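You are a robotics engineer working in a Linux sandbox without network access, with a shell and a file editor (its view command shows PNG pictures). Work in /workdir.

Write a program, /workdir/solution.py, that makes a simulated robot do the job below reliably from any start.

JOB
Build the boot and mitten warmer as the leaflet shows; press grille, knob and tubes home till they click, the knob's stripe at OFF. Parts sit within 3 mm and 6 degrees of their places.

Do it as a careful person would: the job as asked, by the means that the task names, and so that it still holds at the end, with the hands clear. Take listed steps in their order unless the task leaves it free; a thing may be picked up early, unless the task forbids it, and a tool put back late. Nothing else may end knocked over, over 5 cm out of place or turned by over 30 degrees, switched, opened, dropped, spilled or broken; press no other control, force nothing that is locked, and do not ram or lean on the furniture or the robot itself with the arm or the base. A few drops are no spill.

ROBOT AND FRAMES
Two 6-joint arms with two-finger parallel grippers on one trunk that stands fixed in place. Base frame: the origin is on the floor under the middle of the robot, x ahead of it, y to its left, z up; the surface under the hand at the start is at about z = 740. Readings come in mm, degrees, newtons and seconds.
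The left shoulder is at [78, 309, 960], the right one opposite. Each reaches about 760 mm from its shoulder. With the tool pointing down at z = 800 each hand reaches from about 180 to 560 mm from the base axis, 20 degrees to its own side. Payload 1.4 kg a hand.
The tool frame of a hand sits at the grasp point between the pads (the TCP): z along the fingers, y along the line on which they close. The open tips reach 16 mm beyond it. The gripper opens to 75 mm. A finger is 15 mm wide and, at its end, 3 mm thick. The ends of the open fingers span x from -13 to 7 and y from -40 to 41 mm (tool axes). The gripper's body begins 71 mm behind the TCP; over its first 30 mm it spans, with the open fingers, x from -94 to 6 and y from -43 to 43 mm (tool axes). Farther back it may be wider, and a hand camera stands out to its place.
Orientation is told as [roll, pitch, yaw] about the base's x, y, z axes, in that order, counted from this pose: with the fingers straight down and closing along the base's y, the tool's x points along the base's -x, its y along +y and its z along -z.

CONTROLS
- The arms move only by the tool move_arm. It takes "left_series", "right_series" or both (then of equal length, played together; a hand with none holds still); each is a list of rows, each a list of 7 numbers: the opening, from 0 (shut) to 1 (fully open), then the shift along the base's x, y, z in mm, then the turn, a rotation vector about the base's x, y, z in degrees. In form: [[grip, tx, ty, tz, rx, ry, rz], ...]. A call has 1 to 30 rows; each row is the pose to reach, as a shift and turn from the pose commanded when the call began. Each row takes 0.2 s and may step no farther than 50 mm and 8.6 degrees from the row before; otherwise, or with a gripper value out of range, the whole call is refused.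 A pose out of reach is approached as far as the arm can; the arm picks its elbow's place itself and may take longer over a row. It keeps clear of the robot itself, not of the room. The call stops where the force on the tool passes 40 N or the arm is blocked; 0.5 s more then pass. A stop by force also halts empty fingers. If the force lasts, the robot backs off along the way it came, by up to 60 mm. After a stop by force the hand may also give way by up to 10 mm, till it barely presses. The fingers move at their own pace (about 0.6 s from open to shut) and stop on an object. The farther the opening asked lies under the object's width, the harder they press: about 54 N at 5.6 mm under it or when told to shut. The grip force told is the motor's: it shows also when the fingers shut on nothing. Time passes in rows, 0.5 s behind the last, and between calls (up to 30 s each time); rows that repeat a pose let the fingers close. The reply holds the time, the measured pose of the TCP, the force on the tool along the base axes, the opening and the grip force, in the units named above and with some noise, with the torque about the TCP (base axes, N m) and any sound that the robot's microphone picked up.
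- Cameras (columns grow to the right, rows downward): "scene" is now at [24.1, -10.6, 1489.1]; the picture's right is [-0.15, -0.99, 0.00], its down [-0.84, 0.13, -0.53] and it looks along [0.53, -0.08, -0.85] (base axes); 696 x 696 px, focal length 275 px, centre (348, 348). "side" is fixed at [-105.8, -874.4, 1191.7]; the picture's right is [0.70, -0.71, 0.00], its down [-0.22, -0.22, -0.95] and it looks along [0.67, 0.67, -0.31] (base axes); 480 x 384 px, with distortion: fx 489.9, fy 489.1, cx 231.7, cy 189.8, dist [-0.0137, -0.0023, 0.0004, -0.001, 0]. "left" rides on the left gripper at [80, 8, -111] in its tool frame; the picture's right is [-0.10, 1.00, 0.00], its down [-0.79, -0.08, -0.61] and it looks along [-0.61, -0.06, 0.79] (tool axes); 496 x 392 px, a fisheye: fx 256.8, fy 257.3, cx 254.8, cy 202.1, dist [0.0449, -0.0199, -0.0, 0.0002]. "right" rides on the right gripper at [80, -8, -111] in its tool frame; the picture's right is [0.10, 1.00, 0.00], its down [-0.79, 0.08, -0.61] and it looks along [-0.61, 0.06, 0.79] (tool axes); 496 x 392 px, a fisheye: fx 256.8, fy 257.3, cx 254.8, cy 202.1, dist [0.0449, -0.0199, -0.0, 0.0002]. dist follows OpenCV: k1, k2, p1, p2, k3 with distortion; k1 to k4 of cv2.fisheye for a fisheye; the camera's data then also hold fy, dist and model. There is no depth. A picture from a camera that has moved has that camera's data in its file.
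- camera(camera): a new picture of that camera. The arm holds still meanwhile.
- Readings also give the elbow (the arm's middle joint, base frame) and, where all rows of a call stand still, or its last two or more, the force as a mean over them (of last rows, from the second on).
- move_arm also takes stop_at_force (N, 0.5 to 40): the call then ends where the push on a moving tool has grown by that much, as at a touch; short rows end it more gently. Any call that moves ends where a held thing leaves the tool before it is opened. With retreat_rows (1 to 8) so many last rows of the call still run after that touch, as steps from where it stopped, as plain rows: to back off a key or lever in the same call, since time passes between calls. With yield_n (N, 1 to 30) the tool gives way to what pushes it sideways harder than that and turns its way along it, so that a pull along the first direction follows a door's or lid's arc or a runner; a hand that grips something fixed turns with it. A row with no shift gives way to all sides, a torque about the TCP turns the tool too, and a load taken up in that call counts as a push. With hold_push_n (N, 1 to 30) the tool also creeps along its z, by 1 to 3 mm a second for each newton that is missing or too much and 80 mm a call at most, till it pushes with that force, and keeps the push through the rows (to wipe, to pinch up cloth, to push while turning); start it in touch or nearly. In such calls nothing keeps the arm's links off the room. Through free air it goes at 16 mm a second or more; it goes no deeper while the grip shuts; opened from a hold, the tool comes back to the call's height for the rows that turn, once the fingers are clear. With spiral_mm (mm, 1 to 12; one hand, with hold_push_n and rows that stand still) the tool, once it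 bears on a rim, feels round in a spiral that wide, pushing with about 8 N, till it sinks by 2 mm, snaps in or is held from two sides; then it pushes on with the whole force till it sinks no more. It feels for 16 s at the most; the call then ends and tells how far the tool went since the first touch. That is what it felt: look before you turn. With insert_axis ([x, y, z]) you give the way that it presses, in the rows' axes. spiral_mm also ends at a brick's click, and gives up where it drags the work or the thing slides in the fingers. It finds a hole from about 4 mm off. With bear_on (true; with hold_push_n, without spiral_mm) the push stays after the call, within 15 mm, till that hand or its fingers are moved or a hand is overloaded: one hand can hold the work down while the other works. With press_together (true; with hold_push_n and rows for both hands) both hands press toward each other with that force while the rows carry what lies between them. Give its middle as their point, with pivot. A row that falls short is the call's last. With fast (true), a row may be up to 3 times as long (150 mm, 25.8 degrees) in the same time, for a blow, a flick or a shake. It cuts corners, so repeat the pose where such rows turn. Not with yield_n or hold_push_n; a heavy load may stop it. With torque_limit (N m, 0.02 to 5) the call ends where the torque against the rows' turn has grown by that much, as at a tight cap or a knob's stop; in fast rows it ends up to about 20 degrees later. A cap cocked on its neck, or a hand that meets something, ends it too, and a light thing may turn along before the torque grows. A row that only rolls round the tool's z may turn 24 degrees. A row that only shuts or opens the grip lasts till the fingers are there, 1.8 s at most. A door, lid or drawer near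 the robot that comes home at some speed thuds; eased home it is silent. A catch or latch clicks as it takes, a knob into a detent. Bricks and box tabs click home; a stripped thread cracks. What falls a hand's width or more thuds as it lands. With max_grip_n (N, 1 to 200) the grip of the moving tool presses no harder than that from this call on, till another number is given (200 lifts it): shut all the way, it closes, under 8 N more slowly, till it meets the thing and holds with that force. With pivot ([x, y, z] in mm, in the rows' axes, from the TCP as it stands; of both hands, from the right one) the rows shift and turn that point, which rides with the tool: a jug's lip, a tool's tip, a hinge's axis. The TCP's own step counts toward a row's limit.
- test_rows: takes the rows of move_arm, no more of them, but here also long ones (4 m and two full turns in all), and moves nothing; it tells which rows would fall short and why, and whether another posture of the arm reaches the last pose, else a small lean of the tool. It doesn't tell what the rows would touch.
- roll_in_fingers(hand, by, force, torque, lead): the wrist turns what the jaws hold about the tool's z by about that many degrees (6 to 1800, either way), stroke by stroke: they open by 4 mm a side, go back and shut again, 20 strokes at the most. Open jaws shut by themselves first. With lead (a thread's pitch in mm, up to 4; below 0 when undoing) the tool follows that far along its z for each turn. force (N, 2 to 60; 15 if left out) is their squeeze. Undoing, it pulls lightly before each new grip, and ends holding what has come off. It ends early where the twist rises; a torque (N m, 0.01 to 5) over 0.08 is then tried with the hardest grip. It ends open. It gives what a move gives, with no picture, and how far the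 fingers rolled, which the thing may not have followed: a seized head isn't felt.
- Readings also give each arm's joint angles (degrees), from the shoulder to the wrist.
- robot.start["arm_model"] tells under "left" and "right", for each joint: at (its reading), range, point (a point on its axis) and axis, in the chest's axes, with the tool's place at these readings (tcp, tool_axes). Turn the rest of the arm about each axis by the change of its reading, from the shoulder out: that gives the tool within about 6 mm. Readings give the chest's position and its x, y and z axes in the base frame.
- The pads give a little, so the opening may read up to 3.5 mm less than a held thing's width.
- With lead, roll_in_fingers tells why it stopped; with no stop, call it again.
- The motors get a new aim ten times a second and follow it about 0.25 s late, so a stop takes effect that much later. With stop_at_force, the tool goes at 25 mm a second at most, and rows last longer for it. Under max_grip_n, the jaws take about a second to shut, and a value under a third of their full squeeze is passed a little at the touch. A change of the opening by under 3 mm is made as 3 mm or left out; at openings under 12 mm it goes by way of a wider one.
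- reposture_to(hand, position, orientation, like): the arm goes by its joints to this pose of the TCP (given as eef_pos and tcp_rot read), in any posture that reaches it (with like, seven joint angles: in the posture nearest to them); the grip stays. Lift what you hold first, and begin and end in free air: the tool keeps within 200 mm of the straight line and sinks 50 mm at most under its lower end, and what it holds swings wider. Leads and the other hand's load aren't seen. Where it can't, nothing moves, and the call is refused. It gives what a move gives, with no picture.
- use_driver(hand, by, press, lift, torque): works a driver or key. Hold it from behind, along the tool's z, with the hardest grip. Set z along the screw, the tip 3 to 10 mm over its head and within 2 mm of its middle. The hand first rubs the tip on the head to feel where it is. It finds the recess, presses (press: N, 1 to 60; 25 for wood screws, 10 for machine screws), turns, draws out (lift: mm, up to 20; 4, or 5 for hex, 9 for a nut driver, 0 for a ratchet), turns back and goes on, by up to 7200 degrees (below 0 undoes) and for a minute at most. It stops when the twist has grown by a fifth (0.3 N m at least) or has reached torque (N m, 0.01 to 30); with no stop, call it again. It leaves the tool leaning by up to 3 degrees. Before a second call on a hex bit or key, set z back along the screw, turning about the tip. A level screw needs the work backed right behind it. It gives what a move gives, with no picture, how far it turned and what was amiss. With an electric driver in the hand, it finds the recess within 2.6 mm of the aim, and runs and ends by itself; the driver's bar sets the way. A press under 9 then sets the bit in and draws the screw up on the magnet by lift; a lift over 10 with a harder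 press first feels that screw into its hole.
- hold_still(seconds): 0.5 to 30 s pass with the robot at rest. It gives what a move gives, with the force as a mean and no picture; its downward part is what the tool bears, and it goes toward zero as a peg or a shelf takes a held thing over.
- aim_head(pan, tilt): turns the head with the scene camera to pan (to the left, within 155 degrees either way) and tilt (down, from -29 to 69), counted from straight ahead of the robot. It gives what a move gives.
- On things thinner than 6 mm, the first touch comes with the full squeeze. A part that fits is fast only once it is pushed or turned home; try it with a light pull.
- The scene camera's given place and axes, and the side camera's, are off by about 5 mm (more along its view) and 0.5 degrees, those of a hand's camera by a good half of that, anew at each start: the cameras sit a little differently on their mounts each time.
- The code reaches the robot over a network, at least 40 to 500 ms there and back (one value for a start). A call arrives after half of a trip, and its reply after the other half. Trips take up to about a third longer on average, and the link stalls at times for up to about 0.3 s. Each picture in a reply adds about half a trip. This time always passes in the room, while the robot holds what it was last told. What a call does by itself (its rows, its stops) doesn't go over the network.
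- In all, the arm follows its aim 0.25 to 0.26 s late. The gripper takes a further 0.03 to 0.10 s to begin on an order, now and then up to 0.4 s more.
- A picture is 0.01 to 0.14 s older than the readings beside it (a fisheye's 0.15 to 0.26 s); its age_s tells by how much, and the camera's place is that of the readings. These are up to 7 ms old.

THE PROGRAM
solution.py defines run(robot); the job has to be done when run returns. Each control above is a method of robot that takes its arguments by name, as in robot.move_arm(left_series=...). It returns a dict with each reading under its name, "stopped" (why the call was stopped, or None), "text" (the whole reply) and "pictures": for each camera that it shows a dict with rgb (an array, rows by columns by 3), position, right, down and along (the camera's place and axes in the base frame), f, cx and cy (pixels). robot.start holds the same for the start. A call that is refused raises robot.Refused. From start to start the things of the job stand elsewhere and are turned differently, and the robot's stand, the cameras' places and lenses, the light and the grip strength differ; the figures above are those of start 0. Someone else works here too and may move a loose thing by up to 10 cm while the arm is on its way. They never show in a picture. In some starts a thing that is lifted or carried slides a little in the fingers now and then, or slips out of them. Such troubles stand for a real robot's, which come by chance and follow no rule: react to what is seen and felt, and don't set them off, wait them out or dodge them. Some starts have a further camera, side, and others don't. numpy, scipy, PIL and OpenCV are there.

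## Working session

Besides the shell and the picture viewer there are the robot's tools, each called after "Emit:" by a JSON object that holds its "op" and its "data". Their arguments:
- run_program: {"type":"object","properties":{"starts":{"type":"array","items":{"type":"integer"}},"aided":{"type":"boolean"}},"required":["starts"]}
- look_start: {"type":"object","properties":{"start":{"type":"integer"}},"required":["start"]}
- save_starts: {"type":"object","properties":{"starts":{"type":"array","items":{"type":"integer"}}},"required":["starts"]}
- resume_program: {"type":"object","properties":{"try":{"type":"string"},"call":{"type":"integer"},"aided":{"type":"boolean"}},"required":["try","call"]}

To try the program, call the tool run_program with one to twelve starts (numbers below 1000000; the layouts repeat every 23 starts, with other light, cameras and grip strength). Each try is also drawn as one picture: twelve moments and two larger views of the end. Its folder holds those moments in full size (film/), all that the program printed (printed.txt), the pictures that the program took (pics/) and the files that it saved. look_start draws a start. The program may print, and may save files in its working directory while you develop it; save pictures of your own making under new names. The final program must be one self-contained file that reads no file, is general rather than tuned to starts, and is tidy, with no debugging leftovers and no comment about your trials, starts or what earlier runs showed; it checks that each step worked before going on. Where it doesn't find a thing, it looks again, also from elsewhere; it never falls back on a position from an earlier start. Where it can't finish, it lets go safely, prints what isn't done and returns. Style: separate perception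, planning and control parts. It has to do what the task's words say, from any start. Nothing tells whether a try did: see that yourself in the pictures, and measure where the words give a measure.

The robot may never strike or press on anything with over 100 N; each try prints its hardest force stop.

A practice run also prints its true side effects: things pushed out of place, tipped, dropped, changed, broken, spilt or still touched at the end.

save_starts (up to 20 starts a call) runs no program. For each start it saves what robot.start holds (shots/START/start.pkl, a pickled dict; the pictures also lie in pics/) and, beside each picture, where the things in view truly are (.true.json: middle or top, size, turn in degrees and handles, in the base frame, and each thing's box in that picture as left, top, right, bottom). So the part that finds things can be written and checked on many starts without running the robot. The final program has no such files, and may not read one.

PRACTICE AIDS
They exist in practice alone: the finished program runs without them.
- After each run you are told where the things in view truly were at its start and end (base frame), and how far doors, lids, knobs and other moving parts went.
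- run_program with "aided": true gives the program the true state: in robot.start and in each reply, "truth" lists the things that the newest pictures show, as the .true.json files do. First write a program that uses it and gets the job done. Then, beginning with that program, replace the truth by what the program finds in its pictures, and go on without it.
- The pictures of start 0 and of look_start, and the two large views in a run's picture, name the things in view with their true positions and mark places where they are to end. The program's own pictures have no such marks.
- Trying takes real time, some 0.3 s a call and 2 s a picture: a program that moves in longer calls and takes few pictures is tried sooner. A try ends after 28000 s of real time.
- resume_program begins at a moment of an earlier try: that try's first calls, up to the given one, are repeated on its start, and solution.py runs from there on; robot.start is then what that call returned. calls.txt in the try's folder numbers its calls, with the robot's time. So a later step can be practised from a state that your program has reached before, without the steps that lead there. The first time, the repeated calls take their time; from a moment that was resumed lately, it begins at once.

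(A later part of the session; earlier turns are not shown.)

View /workdir/view/a.png

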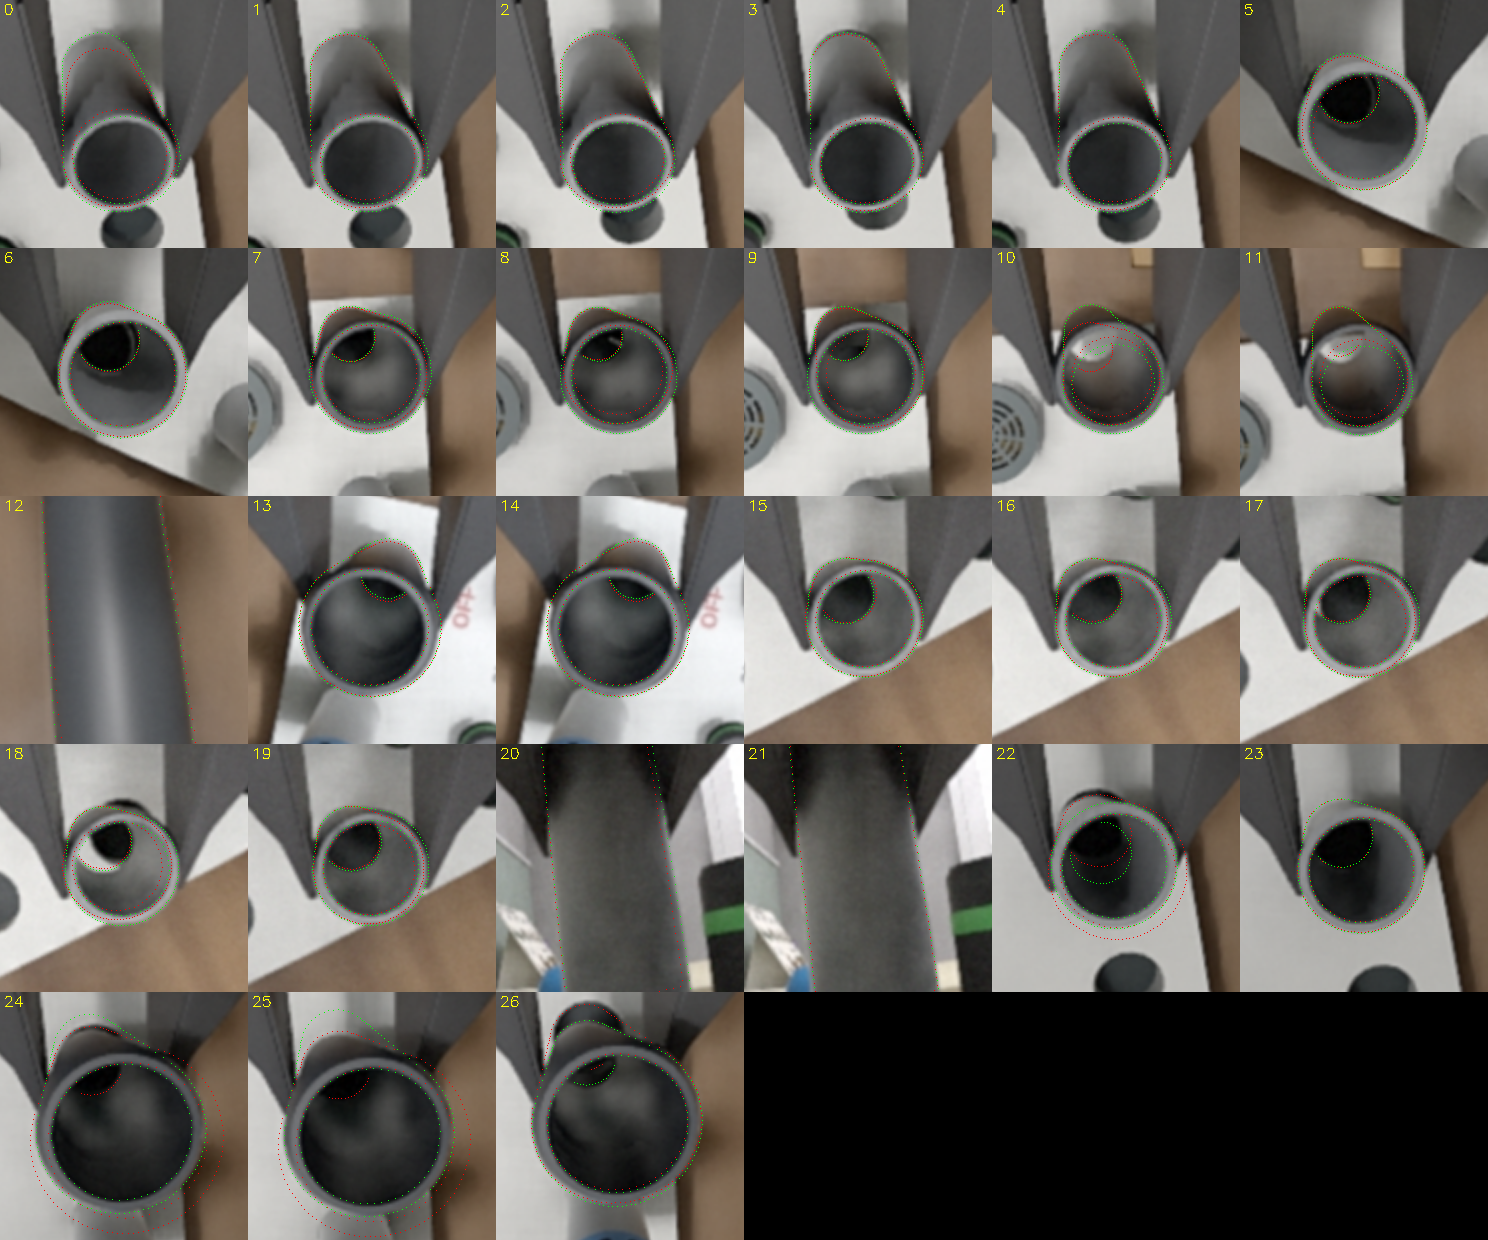

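```bash
cd /workdir; ls; wc -l src/*.py dev/*.py
```

```text
build.py
cal.pkl
cal2.pkl
cases
dev
montage.py
pics
runs
shots
solution.py
src
start0
t1.py
t10.py
t11.py
t12.py
t2.py
t3.py
t4.py
t5.py
t6.py
t7.py
t8.py
t9.py
view
   195 src/a_geometry.py
   152 src/b_robot.py
   304 src/c_kit.py
   115 src/d_calibration.py
   297 src/e_vision.py
   282 src/f_perception.py
   253 src/g_planning.py
   112 src/h_control.py
    83 src/i_job.py
    45 dev/basefit.py
  1793 dev/core.py
    10 dev/crop.py
    17 dev/errmodel.py
   111 dev/exp1.py
    42 dev/exp2.py
    74 dev/exp3.py
    84 dev/exp4.py
    51 dev/harness.py
    43 dev/ins.py
    73 dev/kin.py
     6 dev/mid.py
    34 dev/redo.py
    14 dev/sheet.py
    30 dev/track.py
    57 dev/util.py
    29 dev/vis.py
  4306 total
```

```bash
cd /workdir; cat src/a_geometry.py src/b_robot.py src/c_kit.py
```

```text
"""Builds the boot and mitten warmer with a two-armed robot.

Parts of this file: geometry, the models of robot and kit, calibration, perception,
planning, control, and the job itself.  Lengths are in mm, angles in radians unless a
name says degrees, and a pose is a 4 x 4 matrix.
"""
import itertools
from dataclasses import dataclass
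from functools import cached_property, partial

import cv2
import numpy as np
from scipy.spatial.transform import Rotation

# ======================================================================================
# Geometry
# ======================================================================================

UP = np.array([0.0, 0.0, 1.0])
DEG = np.pi / 180


def unit(v):
    v = np.asarray(v, float)
    return v / (np.linalg.norm(v, axis=-1, keepdims=True) + 1e-12)


def turn(axis, angle):
    """Poses that turn about coordinate axis 0, 1 or 2; the angle may be an array."""
    angle = np.asarray(angle, float)
    i, j = (axis + 1) % 3, (axis + 2) % 3
    T = np.zeros(angle.shape + (4, 4))
    T[..., axis, axis] = T[..., 3, 3] = 1
    T[..., i, i] = T[..., j, j] = np.cos(angle)
    T[..., j, i] = np.sin(angle)
    T[..., i, j] = -np.sin(angle)
    return T


def shift(x, y=None, z=None):
    """Poses that shift by a vector, or by three (arrays of) coordinates."""
    v = np.asarray(x, float) if y is None else np.stack(np.broadcast_arrays(x, y, z), -1)
    T = np.zeros(v.shape[:-1] + (4, 4)) + np.eye(4)
    T[..., :3, 3] = v
    return T


def twist(x):
    """Poses from six numbers: a shift and a rotation vector."""
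    x = np.asarray(x, float)
    T = shift(x[..., :3])
    turns = Rotation.from_rotvec(x[..., 3:].reshape(-1, 3)).as_matrix()
    T[..., :3, :3] = turns.reshape(x.shape[:-1] + (3, 3))
    return T


def untwist(T):
    turns = Rotation.from_matrix(T[..., :3, :3].reshape(-1, 3, 3)).as_rotvec()
    return np.concatenate([T[..., :3, 3], turns.reshape(T.shape[:-2] + (3,))], -1)


def inverse(T):
    out = np.zeros_like(T)
    out[..., :3, :3] = np.swapaxes(T[..., :3, :3], -1, -2)
    out[..., :3, 3] = -(out[..., :3, :3] @ T[..., :3, 3:])[..., 0]
    out[..., 3, 3] = 1
    return out


def apply(T, points):
    """Points (..., M, 3) moved by poses (..., 4, 4)."""
    return np.asarray(points, float) @ np.swapaxes(T[..., :3, :3], -1, -2) + T[..., None, :3, 3]


def origin(T):
    return T[..., :3, 3]


def heading_of(T):
    return np.arctan2(T[..., 1, 0], T[..., 0, 0])


def lean_of(T):
    """The angle between a pose's z axis and the vertical."""
    return np.arccos(np.clip(T[..., 2, 2], -1, 1))


def wrap(angle):
    return (angle + np.pi) % (2 * np.pi) - np.pi


def difference(A, B):
    """The shift and the turn, both in the outer axes, that lead from pose A to pose B."""
    d = untwist(B @ inverse(A))
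    d[..., :3] = origin(B) - origin(A)
    return d


def displaced(T, d):
    """Pose T shifted and turned about its own origin, in the outer axes."""
    out = twist(d) @ T
    out[..., :3, 3] = origin(T) + np.asarray(d)[..., :3]
    return out


def between(A, B, shares):
    return displaced(A, np.asarray(shares, float)[:, None] * difference(A, B))


def aligned(T, axis):
    """Pose T turned by the least about its origin so that its z points along an axis."""
    swing = np.cross(T[:3, 2], unit(axis))
    angle = np.arctan2(np.linalg.norm(swing), T[:3, 2] @ unit(axis))
    about = unit(swing) if np.linalg.norm(swing) > 1e-6 else T[:3, 0]
    return displaced(T, np.r_[0, 0, 0, about * angle])


def variances(mm, degrees):
    """The covariance of a pose from deviations of its shift and turn (one or three each)."""
    return np.diag(np.r_[np.ones(3) * mm, np.ones(3) * DEG * degrees] ** 2)


def carried_over(covariance, frame, point):
    """A covariance given about a frame's origin and in its axes, about a point in outer axes."""
    lever = np.cross(np.eye(3), point - origin(frame)).T
    A = np.block([[np.eye(3), lever], [np.zeros((3, 3)), np.eye(3)]])
    A = A @ np.kron(np.eye(2), frame[:3, :3])
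    return A @ covariance @ A.T


def grid(*values):
    """All combinations of the values, as one flat array for each argument."""
    return [g.ravel() for g in np.meshgrid(*values, indexing="ij")]


@dataclass
class Solid:
    """A box (three half sizes) or a cylinder along z (radius and half length)."""
    pose: np.ndarray
    half: tuple

    def distance(self, points):
        local = np.abs((points - origin(self.pose)) @ self.pose[:3, :3])
        if len(self.half) == 2:
            local = np.stack([np.hypot(local[..., 0], local[..., 1]), local[..., 2]], -1)
        beyond = local - self.half
        return np.linalg.norm(np.maximum(beyond, 0), axis=-1) + np.minimum(beyond.max(-1), 0)

    def hides(self, eye, points, margin):
        """Which points the solid, grown by a margin, hides from an eye."""
        start = (eye - origin(self.pose)) @ self.pose[:3, :3]
        way = (points - eye) @ self.pose[:3, :3] + 1e-9
        half = np.array(self.half) + margin
        flat = slice(0, 3) if len(half) == 3 else slice(2, 3)
        limit = half if len(half) == 3 else half[1]
        middle, span = -start[flat] / way[:, flat], limit / np.abs(way[:, flat])
        enters, leaves = (middle - span).max(1), (middle + span).min(1)
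        if len(half) == 2:
            square = (way[:, :2] ** 2).sum(1)
            middle = -(way[:, :2] @ start[:2]) / square
            depth = middle ** 2 - (start[:2] @ start[:2] - half[0] ** 2) / square
            span = np.sign(depth) * np.sqrt(np.abs(depth))
            enters, leaves = np.maximum(enters, middle - span), np.minimum(leaves, middle + span)
        return np.maximum(enters, 0) < np.minimum(leaves, 1)

    def corners(self):
        """Points whose hull is the solid."""
        if len(self.half) == 2:
            a, z = grid(np.arange(20) * np.pi / 10, [-1, 1])
            local = np.c_[self.half[0] * np.cos(a), self.half[0] * np.sin(a), self.half[1] * z]
        else:
            local = np.stack(grid([-1, 1], [-1, 1], [-1, 1]), -1) * self.half
        return apply(self.pose, local)

    @cached_property
    def bounds(self):
        corners = self.corners()
        return corners.min(0), corners.max(0)


def clearance(centres, radii, solids, enough=30.0):
    """The least gap between each set of balls (..., M, 3) and the solids, up to `enough`."""
    radii = np.broadcast_to(radii, centres.shape[:-1]).ravel()
    points = centres.reshape(-1, 3)
    gaps = np.full(len(points), enough)
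    lowest = points[:, 2] - radii - enough
    for solid in solids:
        low, high = solid.bounds
        near = np.flatnonzero(lowest < high[2])
        for k in (0, 1):
            reach = radii[near] + enough + (high[k] - low[k]) / 2
            near = near[np.abs(points[near, k] - (high[k] + low[k]) / 2) < reach]
        if len(near):
            gaps[near] = np.minimum(gaps[near], solid.distance(points[near]) - radii[near])
    return gaps.reshape(centres.shape[:-1]).min(-1)


# ======================================================================================
# Model of the robot
# ======================================================================================

MIRROR = {"left": -1.0, "right": 1.0}
OTHER = {"left": "right", "right": "left"}
JOINT_LOW = np.array([-100, -60, 20, -88, 2, -118]) * DEG
JOINT_HIGH = np.array([110, 118, 175, 88, 178, 118]) * DEG
STIFFNESS = np.array([80, 80, 80, 10, 10, 10]) * 1000.0      # N mm per radian
FLEX = np.array([6, 7, 6, 5, 4, 4]) / 100       # of the links, as a share of the motors' give
SHOULDER_OFFSET, UPPER_ARM, WRIST_LINK = 20.0, 264.0, 74.0
FOREARM = np.array([-60.0, 0.0, 245.0])
WRIST_TO_TOOL = np.array([44.0, 0.0, 166.3])
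LINK_MASSES = ((1.3, (0, 0, 132)), (1.0, (-30, 0, 122)), (0.45, (0, 0, 37)), (0.37, (0, 0, 0)),
               (0.73, (15, 0, 82)))                          # kg, and where it is centred
FULL_OPENING = 75.0
POINTING_DOWN = turn(1, np.pi)
PINCH = np.array([0.0, 0.0, 8.0])           # the spot of the pads that is set on a part
TRUNK = [Solid(shift(0, 0, 1200), (60, 330)), Solid(shift(50, 0, 875), (120, 425, 22))]


def shoulder(side):
    return np.array([60.0, -300.0 * MIRROR[side], 960.0])


def link_frames(side, q):
    """The frames of the six joints and of the tool, for joint angles (..., 6)."""
    s = MIRROR[side]
    frames = [shift(shoulder(side)) @ turn(2, s * q[..., 0])]
    for j, link in ((1, [SHOULDER_OFFSET, 0, 0]), (2, [0, 0, UPPER_ARM]), (3, FOREARM)):
        frames.append(frames[-1] @ shift(link) @ turn(1, q[..., j]))
    frames.append(frames[-1] @ shift(0, 0, WRIST_LINK) @ turn(0, s * (q[..., 4] - np.pi / 2)))
    frames.append(frames[-1] @ turn(2, s * q[..., 5]))
    frames.append(frames[-1] @ shift(WRIST_TO_TOOL))
    return frames


def forward(side, q):
    return link_frames(side, q)[-1]


def solve_joints(side, T):
    """Joint angles for tool poses; out of reach, the elbow's lies under its limit."""
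    s = MIRROR[side]
    wrist = origin(T) - T[..., :3, :3] @ WRIST_TO_TOOL - shoulder(side)
    azimuth = np.arctan2(wrist[..., 1], wrist[..., 0])
    M = turn(2, -azimuth) @ T
    pitch = np.arctan2(M[..., 0, 2], M[..., 2, 2]) % (2 * np.pi)
    u = np.hypot(wrist[..., 0], wrist[..., 1]) - SHOULDER_OFFSET - WRIST_LINK * np.sin(pitch)
    v = wrist[..., 2] - WRIST_LINK * np.cos(pitch)
    fore = np.linalg.norm(FOREARM)
    cosine = (u * u + v * v - UPPER_ARM ** 2 - fore ** 2) / (2 * UPPER_ARM * fore)
    bend = np.arccos(np.clip(cosine, -1, 1))
    lift = np.arctan2(u, v) - np.arctan2(fore * np.sin(bend), UPPER_ARM + fore * np.cos(bend))
    elbow = bend + np.arctan2(-FOREARM[0], FOREARM[2])
    return np.stack([s * azimuth, lift, elbow, pitch - lift - elbow,
                     np.pi / 2 + s * np.arcsin(np.clip(-M[..., 1, 2], -1, 1)),
                     s * np.arctan2(M[..., 1, 0], M[..., 1, 1])], -1)


def joint_margin(q):
    """How many degrees the joints are from their limits; a nearly straight elbow counts less."""
    room = np.minimum(q - JOINT_LOW, JOINT_HIGH - q) / DEG
    room[..., 2] = np.minimum(room[..., 2], ((q[..., 2] - JOINT_LOW[2]) / DEG - 2) / 2)
    return room.min(-1)


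def joint_axes(side, frames):
    s = MIRROR[side]
    return [sign * frames[j][..., :3, axis]
            for j, (axis, sign) in enumerate(((2, s), (1, 1), (1, 1), (1, 1), (0, s), (2, s)))]


def joint_torques(side, q, force, point):
    """The joint torques (N mm) with which the hand exerts a force at a point."""
    frames = link_frames(side, q)
    return np.array([axis @ np.cross(point - origin(frames[j]), force)
                     for j, axis in enumerate(joint_axes(side, frames))])


def gravity_torques(side, q):
    """Roughly the torques (N m) that the arm's own weight puts on its joints."""
    frames = link_frames(side, q)
    axes = joint_axes(side, frames)
    torques, weight, moment = np.zeros(q.shape), 0, 0
    for j, (mass, centre) in reversed(list(enumerate(LINK_MASSES, 1))):
        weight += 9.81 * mass
        moment = moment + 9.81 * mass * apply(frames[j], [centre])[..., 0, :]
        lever = (moment - weight * origin(frames[j])) / 1000
        torques[..., j] = axes[j][..., 1] * lever[..., 0] - axes[j][..., 0] * lever[..., 1]
    return torques


def tool_pose(heading, tilt):
    """The tool at the origin, its fingers leaning from straight down towards a heading."""
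    return turn(2, heading) @ turn(1, -np.asarray(tilt, float)) @ POINTING_DOWN


def finger_thickness(z):
    return np.interp(z, [-50, 16], [25, 3])


def finger_balls():
    """Balls (x, y, z, radius) that fill a finger, y counted outwards from its pad."""
    balls = []
    for z in (14.5, 11, 6, 0, -7, -15, -24, -35, -48, -61):
        r = min(finger_thickness(z) / 2, 12)
        back = np.interp(z, [-58, -36, 8, 16], [-94, -50, -14, -7])
        count = int(np.ceil((7 - back - 2 * r) / max(1.6 * r, 5))) + 1
        balls += [(x, r, z, r) for x in np.linspace(back + r, 7 - r, count)]
    return np.array(balls)


FINGER_BALLS = finger_balls()


def hand_balls(side, opening):
    """Centres, in the tool frame, and radii of balls that fill the hand and its camera."""
    beside = -8 * MIRROR[side]
    balls = [(x, sign * (y + opening / 2), z, r) for sign in (-1, 1) for x, y, z, r in FINGER_BALLS]
    balls += [(x, y, -80, 13) for x in (-83, -57, -31, -5) for y in (-32, -11, 11, 32)]
    balls += [(-44, 0, z, 32) for z in (-105, -130, -155)] + [(-84, 0, -100, 20)]
    balls += [(x, beside, -119, 9) for x in (-4, 12, 28, 44, 60)] + [(84, beside, -117, 20)]
    balls = np.array(balls, float)
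    return balls[:, :3], balls[:, 3]


LINK_BALLS = (
    (1, [(0, 0, z, 42) for z in (90, 150, 210)] + [(0, 0, 264, 58)]),
    (2, [(-55, 0, z, 40) for z in (10, 60, 110, 160, 205)] + [(-60, 0, 245, 45)]),
    (3, [(-62, 0, 74, 40), (-35, 0, 55, 38), (0, 0, 35, 38), (0, 0, 74, 42)]),
)


def link_balls(side, q):
    """Centres and radii of balls that fill the arm between shoulder and hand."""
    frames = link_frames(side, q)
    centres = [apply(frames[j], np.array(balls)[:, :3]) for j, balls in LINK_BALLS]
    radii = np.array([ball[3] for _, balls in LINK_BALLS for ball in balls], float)
    return np.concatenate(centres, -2), radii


def nominal_camera(side):
    """The hand camera's pose in the tool frame as designed."""
    s = -MIRROR[side]
    axes = np.array([[-0.0973 * s, 0.9953, 0], [-0.787, -0.0766 * s, -0.612],
                     [-0.6095, -0.0595 * s, 0.7905]]).T
    T = shift(80, 8 * s, -111.5)
    T[:3, :3] = Rotation.from_matrix(axes).as_matrix()
    return T


# ======================================================================================
# Model of the kit
# ======================================================================================

TABLE_HEIGHT = 740.0
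TABLE = Solid(shift(700, 0, TABLE_HEIGHT - 100), (900, 1200, 100))
WORK_AREA = np.array([[180.0, -760.0], [1000.0, 760.0]])      # where things are looked for


class Shape:
    """A body made of convex pieces, each given by points whose hull it is."""

    def __init__(self, colour, hulls, seeds):
        self.colour, self.hulls = colour, hulls
        self.seeds = np.stack(grid([-seeds, 0, seeds], [-seeds, 0, seeds], 0), -1)

    def outwards(self, points, directions, eye):
        return unit(np.cross(points - eye, directions))

    def core(self, pose, outline):
        """Points that are seen well within the outline."""
        return (outline[::2] + origin(pose)) / 2

    def contours(self, pose, eye):
        """Like the outline, with any edges that show within it."""
        return self.outline(pose, eye)

    def outline(self, pose, eye, count=120):
        """Points on the outline as an eye sees it, and its direction there, anticlockwise."""
        along = unit(origin(pose) - eye)
        across = unit(np.cross(along, [0.01, 1, 0.02]))
        axes = np.array([across, np.cross(across, along), along]).T

        def flatten(points):
            local = (points - eye) @ axes
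            return local[:, :2] / np.maximum(local[:, 2:], 1)

        loops = []
        for hull in self.hulls:
            points = apply(pose, hull)
            order = cv2.convexHull(np.float32(1000 * flatten(points)), returnPoints=False)[:, 0]
            loops.append(points[np.r_[order, order[0]]])
        flats = [flatten(loop) for loop in loops]
        lengths = [np.r_[0, np.cumsum(np.linalg.norm(np.diff(f, axis=0), axis=1))] for f in flats]
        step = max(length[-1] for length in lengths) / count
        points, directions = [], []
        for loop, length in zip(loops, lengths):
            at = np.interp(np.arange(step / 2, length[-1], step), length, np.arange(len(loop)))
            k = at.astype(int)
            way = loop[k + 1] - loop[k]
            spots = loop[k] + (at - k)[:, None] * way
            outside = np.ones(len(k), bool)
            for other, flat in zip(loops, flats):
                if other is not loop:
                    normals = unit(np.diff(flat, axis=0)[:, ::-1] * [1, -1])
                    beyond = ((flatten(spots)[:, None] - flat[:-1]) * normals).sum(-1).max(1)
                    outside &= beyond > step / 4
            points.append(spots[outside])
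            directions.append(unit(way[outside]))
        return np.concatenate(points), np.concatenate(directions)


class Block(Shape):
    """A box that stands on the table, with its origin in the middle of its top."""

    def __init__(self, colour, size, clutter=0.0):
        self.half, self.clutter = np.array(size) / 2, clutter
        self.top = TABLE_HEIGHT + size[2]
        super().__init__(colour, [Solid(shift(0, 0, -self.half[2]), self.half).corners()], 20)

    def solids(self, pose):
        """The box, and a bar for the pegs or other clutter along its top."""
        box = Solid(pose @ shift(0, 0, -self.half[2]), self.half)
        bar = Solid(pose, (self.half[0] - 22, 13, self.clutter))
        return [box, bar] if self.clutter else [box]

    def stances(self):
        return shift(0, 0, self.top) @ turn(2, np.arange(0, 180, 5) * DEG)


class Plate(Block):
    """A block that is known by the outline of its top and of the holes (x, y, radius) in it."""

    def __init__(self, colour, size, holes):
        super().__init__(colour, size)
        corners = np.array([(1, -1, 0), (1, 1, 0), (-1, 1, 0), (-1, -1, 0)]) * self.half
        points, directions = [], []
        for a, b in zip(corners, np.roll(corners, -1, 0)):
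            points.append(np.linspace(a, b, int(np.linalg.norm(b - a) / 5))[1:-1])
            directions.append(np.tile(unit(b - a), (len(points[-1]), 1)))
        angles = np.arange(0, 360, 9) * DEG
        spokes = np.c_[np.cos(angles), np.sin(angles), 0 * angles]
        for x, y, radius in holes:
            points.append([x, y, 0] + radius * spokes)
            directions.append(np.cross(spokes, UP))
        self.points, self.directions = np.concatenate(points), np.concatenate(directions)

    def outline(self, pose, eye, count=120):
        every = 1 if count > 100 else 4
        return apply(pose, self.points[::every]), self.directions[::every] @ pose[:3, :3].T

    def outwards(self, points, directions, eye):
        return np.cross(directions, UP)

    def core(self, pose, outline):
        return apply(pose, np.c_[np.arange(-140, 141, 20), np.full(15, 5), np.zeros(15)])

    def stances(self):
        return shift(0, 0, self.top) @ turn(2, np.arange(0, 360, 5) * DEG)


class Tent(Shape):
    """A folded card that stands on the table, with its origin in the middle of its front."""

    def __init__(self, colour, width, height, lean):
        self.half, self.lean = np.array([0, width / 2, height / 2]), lean
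        super().__init__(colour, [Solid(np.eye(4), self.half).corners()], 40)

    def solids(self, pose):
        return [Solid(pose @ shift(45, 0, 0), self.half + [52, 8, 8])]

    def stances(self):
        return (turn(2, np.arange(-45, 46, 3) * DEG)
                @ shift(0, 0, TABLE_HEIGHT + self.half[2] * np.cos(self.lean)) @ turn(1, self.lean))


class Kind(Shape):
    """A turned part, its origin halfway up its axis.

    Each profile lists (radius, height) of a convex piece; `holds` are the heights at which
    the pads may take it, and `width` is its diameter there.
    """

    def __init__(self, name, colour, profiles, width, holds):
        self.name, self.width = name, width
        self.length = max(z for profile in profiles for _, z in profile)
        self.radius = max(r for profile in profiles for r, _ in profile)
        self.holds = np.array(holds) - self.length / 2
        self.profiles = [np.array(profile, float) - [0, self.length / 2] for profile in profiles]
        angles = np.arange(48) * np.pi / 24
        spokes = np.c_[np.cos(angles), np.sin(angles), 0 * angles]
        super().__init__(colour, [np.concatenate([r * spokes + z * UP for r, z in profile])
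                                  for profile in self.profiles], 5)

    def solids(self, pose):
        return [Solid(pose @ shift(0, 0, (p[0, 1] + p[-1, 1]) / 2),
                      (p[:, 0].max(), (p[-1, 1] - p[0, 1]) / 2)) for p in self.profiles]

    def balls(self):
        """Centres and radii of balls that fill the part."""
        balls = []
        for profile in self.profiles:
            radius, low, high = profile[:, 0].max(), profile[0, 1], profile[-1, 1]
            r = min(radius, (high - low) / 2, 8)
            for z, a in zip(*grid(np.linspace(low + r, high - r, int((high - low) / 16) + 1),
                                  np.arange(8) * np.pi / 4)):
                balls.append(((radius - r) * np.cos(a), (radius - r) * np.sin(a), z, r))
        return np.array(balls)[:, :3], np.array(balls)[:, 3]

    def standing(self, height=TABLE_HEIGHT):
        return shift(0, 0, height + self.length / 2)

    def lying(self, headings, height=TABLE_HEIGHT):
        return shift(0, 0, height + self.radius) @ turn(2, headings) @ turn(1, np.pi / 2)


class Tube(Kind):
    BORE = 13.0

    def __init__(self, name, colour, length, holds):
        super().__init__(name, colour, [[(15.8, 0), (15.8, length)]], 31.5, holds)

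    def contours(self, pose, eye):
        """The outline, the near mouth, and what shows of the far mouth through it."""
        points, directions = self.outline(pose, eye)
        eye = apply(inverse(pose), [eye])[0]
        if abs(eye[2]) < self.length / 2 + 0.25 * np.hypot(eye[0], eye[1]):
            return points, directions
        sense = np.sign(eye[2])
        angles = np.arange(0, 360, 6) * DEG
        spokes = np.c_[np.cos(angles), np.sin(angles), 0 * angles]
        near, far = (self.BORE * spokes + end * self.length / 2 * UP for end in (sense, -sense))
        through = far + (eye - far) * self.length / (abs(eye[2]) + self.length / 2)
        shown = np.hypot(through[:, 0], through[:, 1]) < self.BORE - 1.5
        round_it = sense * np.cross(spokes, UP) @ pose[:3, :3].T
        return (np.concatenate([points, apply(pose, near), apply(pose, far[shown])]),
                np.concatenate([directions, round_it, round_it[shown]]))


SPIGOT = [(11, 0), (12, 2), (12, 18)]
IMPELLER = Kind("impeller", "yellow", [[(21.8, 0), (21.8, 3), (18, 8)], [(6.8, 6), (6.8, 26)]],
                13, [20, 23])
GRILLE = Kind("grille", "teal", [[(22.5, 0), (24, 2), (24, 7)], [(27.7, 6.5), (27.7, 21)]],
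              55, [13, 16, 18.5])
KNOB = Kind("knob", "red", [[(15.6, 0), (15.6, 17), (13.6, 19)]], 31, [11, 14, 16.5])
CARTRIDGE = Kind("cartridge", "dark", [[(11.6, 0), (12.85, 2), (12.85, 40)]], 25, [31, 34, 37])
SHORT_TUBE = Tube("short tube", "grey", 90, [45, 57, 69, 80])
LONG_TUBE = Tube("long tube", "dark", 135, [68, 84, 99, 113, 125])
MITTEN = Kind("mitten nozzle", "blue",
              [SPIGOT, [(17.2, 17.5), (17.4, 34), (14.2, 62), (12.5, 70), (9.4, 75), (4.5, 78)]],
              34, [28, 36, 44])
BOOT = Kind("boot nozzle", "orange",
            [SPIGOT, [(16, 17.5), (19.7, 22), (22.3, 28), (22.9, 44), (21.1, 56), (17.2, 64),
                      (10.5, 67), (2, 68.6)]], 45, [34, 40, 46])
TUBES = (SHORT_TUBE, LONG_TUBE)

WELL, SHAFT = (-95.0, -34.0), (105.0, -34.0)
CARTRIDGE_HOLES = [(-20.0, -34.0), (36.0, -34.0)]
MIDDLE_SOCKETS = [(-37.0, 38.0), (37.0, 38.0)]
OUTER_SOCKETS = [(-111.0, 38.0), (111.0, 38.0)]
BASE = Plate("white", (298, 147.8, 55),
             [(*WELL, 24.4)] + [(*hole, 13.05) for hole in CARTRIDGE_HOLES]
             + [(*hole, 15.9) for hole in MIDDLE_SOCKETS + OUTER_SOCKETS])
TUBE_BOARD = Block("pine", (250, 70, 12), clutter=14)
NOZZLE_RACK = Block("pine", (250, 70, 18))
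LEAFLET = Tent("white", 420, 301, 30.5 * DEG)


@dataclass(eq=False)
class Seat:
    """The place of one part; heights count from the base's top."""
    kind: Kind
    spot: tuple
    bottom: float           # of the part when it is home
    depth: float            # how far it sinks from where it first can touch
    clicks: bool = False
    on: "Seat" = None       # the seat of the part that carries it
    recess: float = 0.0     # how far the fingertips may follow the part into the base

    def pose(self):
        """In the base's frame; the knob's stripe, its x axis, points to OFF."""
        return shift(*self.spot, self.bottom + self.kind.length / 2) @ turn(2, np.pi / 2)


def leaflet_steps():
    """The seats in the leaflet's order; those within one list may be filled in any order."""
    short = [Seat(SHORT_TUBE, spot, -20, 20, True) for spot in MIDDLE_SOCKETS]
    long = [Seat(LONG_TUBE, spot, -20, 20, True) for spot in OUTER_SOCKETS]
    return [[Seat(IMPELLER, WELL, -20, 20, recess=14)],
            [Seat(GRILLE, WELL, -6, 6, True)],
            [Seat(KNOB, SHAFT, 1, 11, True)],
            [Seat(CARTRIDGE, spot, -20, 20) for spot in CARTRIDGE_HOLES],
            short, [Seat(MITTEN, tube.spot, 53, 17, on=tube) for tube in short],
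            long, [Seat(BOOT, tube.spot, 98, 17, on=tube) for tube in long]]


@dataclass(eq=False)
class Thing:
    """One thing in the room; its pose is None while nobody knows where it is."""
    shape: Shape
    pose: np.ndarray = None
    seat: Seat = None
    held: bool = False


class World:
    """What is believed about the things on the table."""

    def __init__(self, steps):
        self.base = Thing(BASE)
        self.parts = [Thing(seat.kind) for step in steps for seat in step]
        self.fixtures = [Thing(LEAFLET), Thing(NOZZLE_RACK), Thing(TUBE_BOARD)]
        self.table_edge = None          # corners of the table top, anticlockwise

    def spots(self, area, step, inset=0.0):
        """A grid over an area (two corners) of the table, at height 0."""
        spots = np.stack(grid(*(np.arange(a, b + 1, step) for a, b in area.T), 0), -1)
        if self.table_edge is not None:
            for a, b in zip(self.table_edge, np.roll(self.table_edge, -1, 0)):
                spots = spots[(spots[:, :2] - a) @ unit([a[1] - b[1], b[0] - a[0]]) > inset]
        return spots

    def known(self, without=()):
        return [thing for thing in [self.base] + self.fixtures + self.parts
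                if thing.pose is not None and not any(thing is other for other in without)]

    def loose(self, kind=None):
        return [part for part in self.parts
                if part.seat is None and not part.held and kind in (None, part.shape)]

    def part_in(self, seat):
        return next((part for part in self.parts if seat and part.seat is seat), None)

    def solids(self, without=()):
        solids = [solid for thing in self.known(without) for solid in thing.shape.solids(thing.pose)]
        if self.base.pose is not None and not any(part.seat for part in self.parts if part.shape is KNOB):
            solids.append(Solid(self.base.pose @ shift(*SHAFT, 6), (3, 6)))
        return solids

    def place_base(self, pose):
        """Moves the base, and with it all that is built in."""
        for part in self.parts:
            if part.seat:
                part.pose = pose @ inverse(self.base.pose) @ part.pose
        self.base.pose = pose

    def goal(self, seat):
        """The pose that a part is to have in a seat."""
        carrier = self.part_in(seat.on)
        if carrier is None:
            return self.base.pose @ seat.pose()
        return carrier.pose @ inverse(seat.on.pose()) @ seat.pose()
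```

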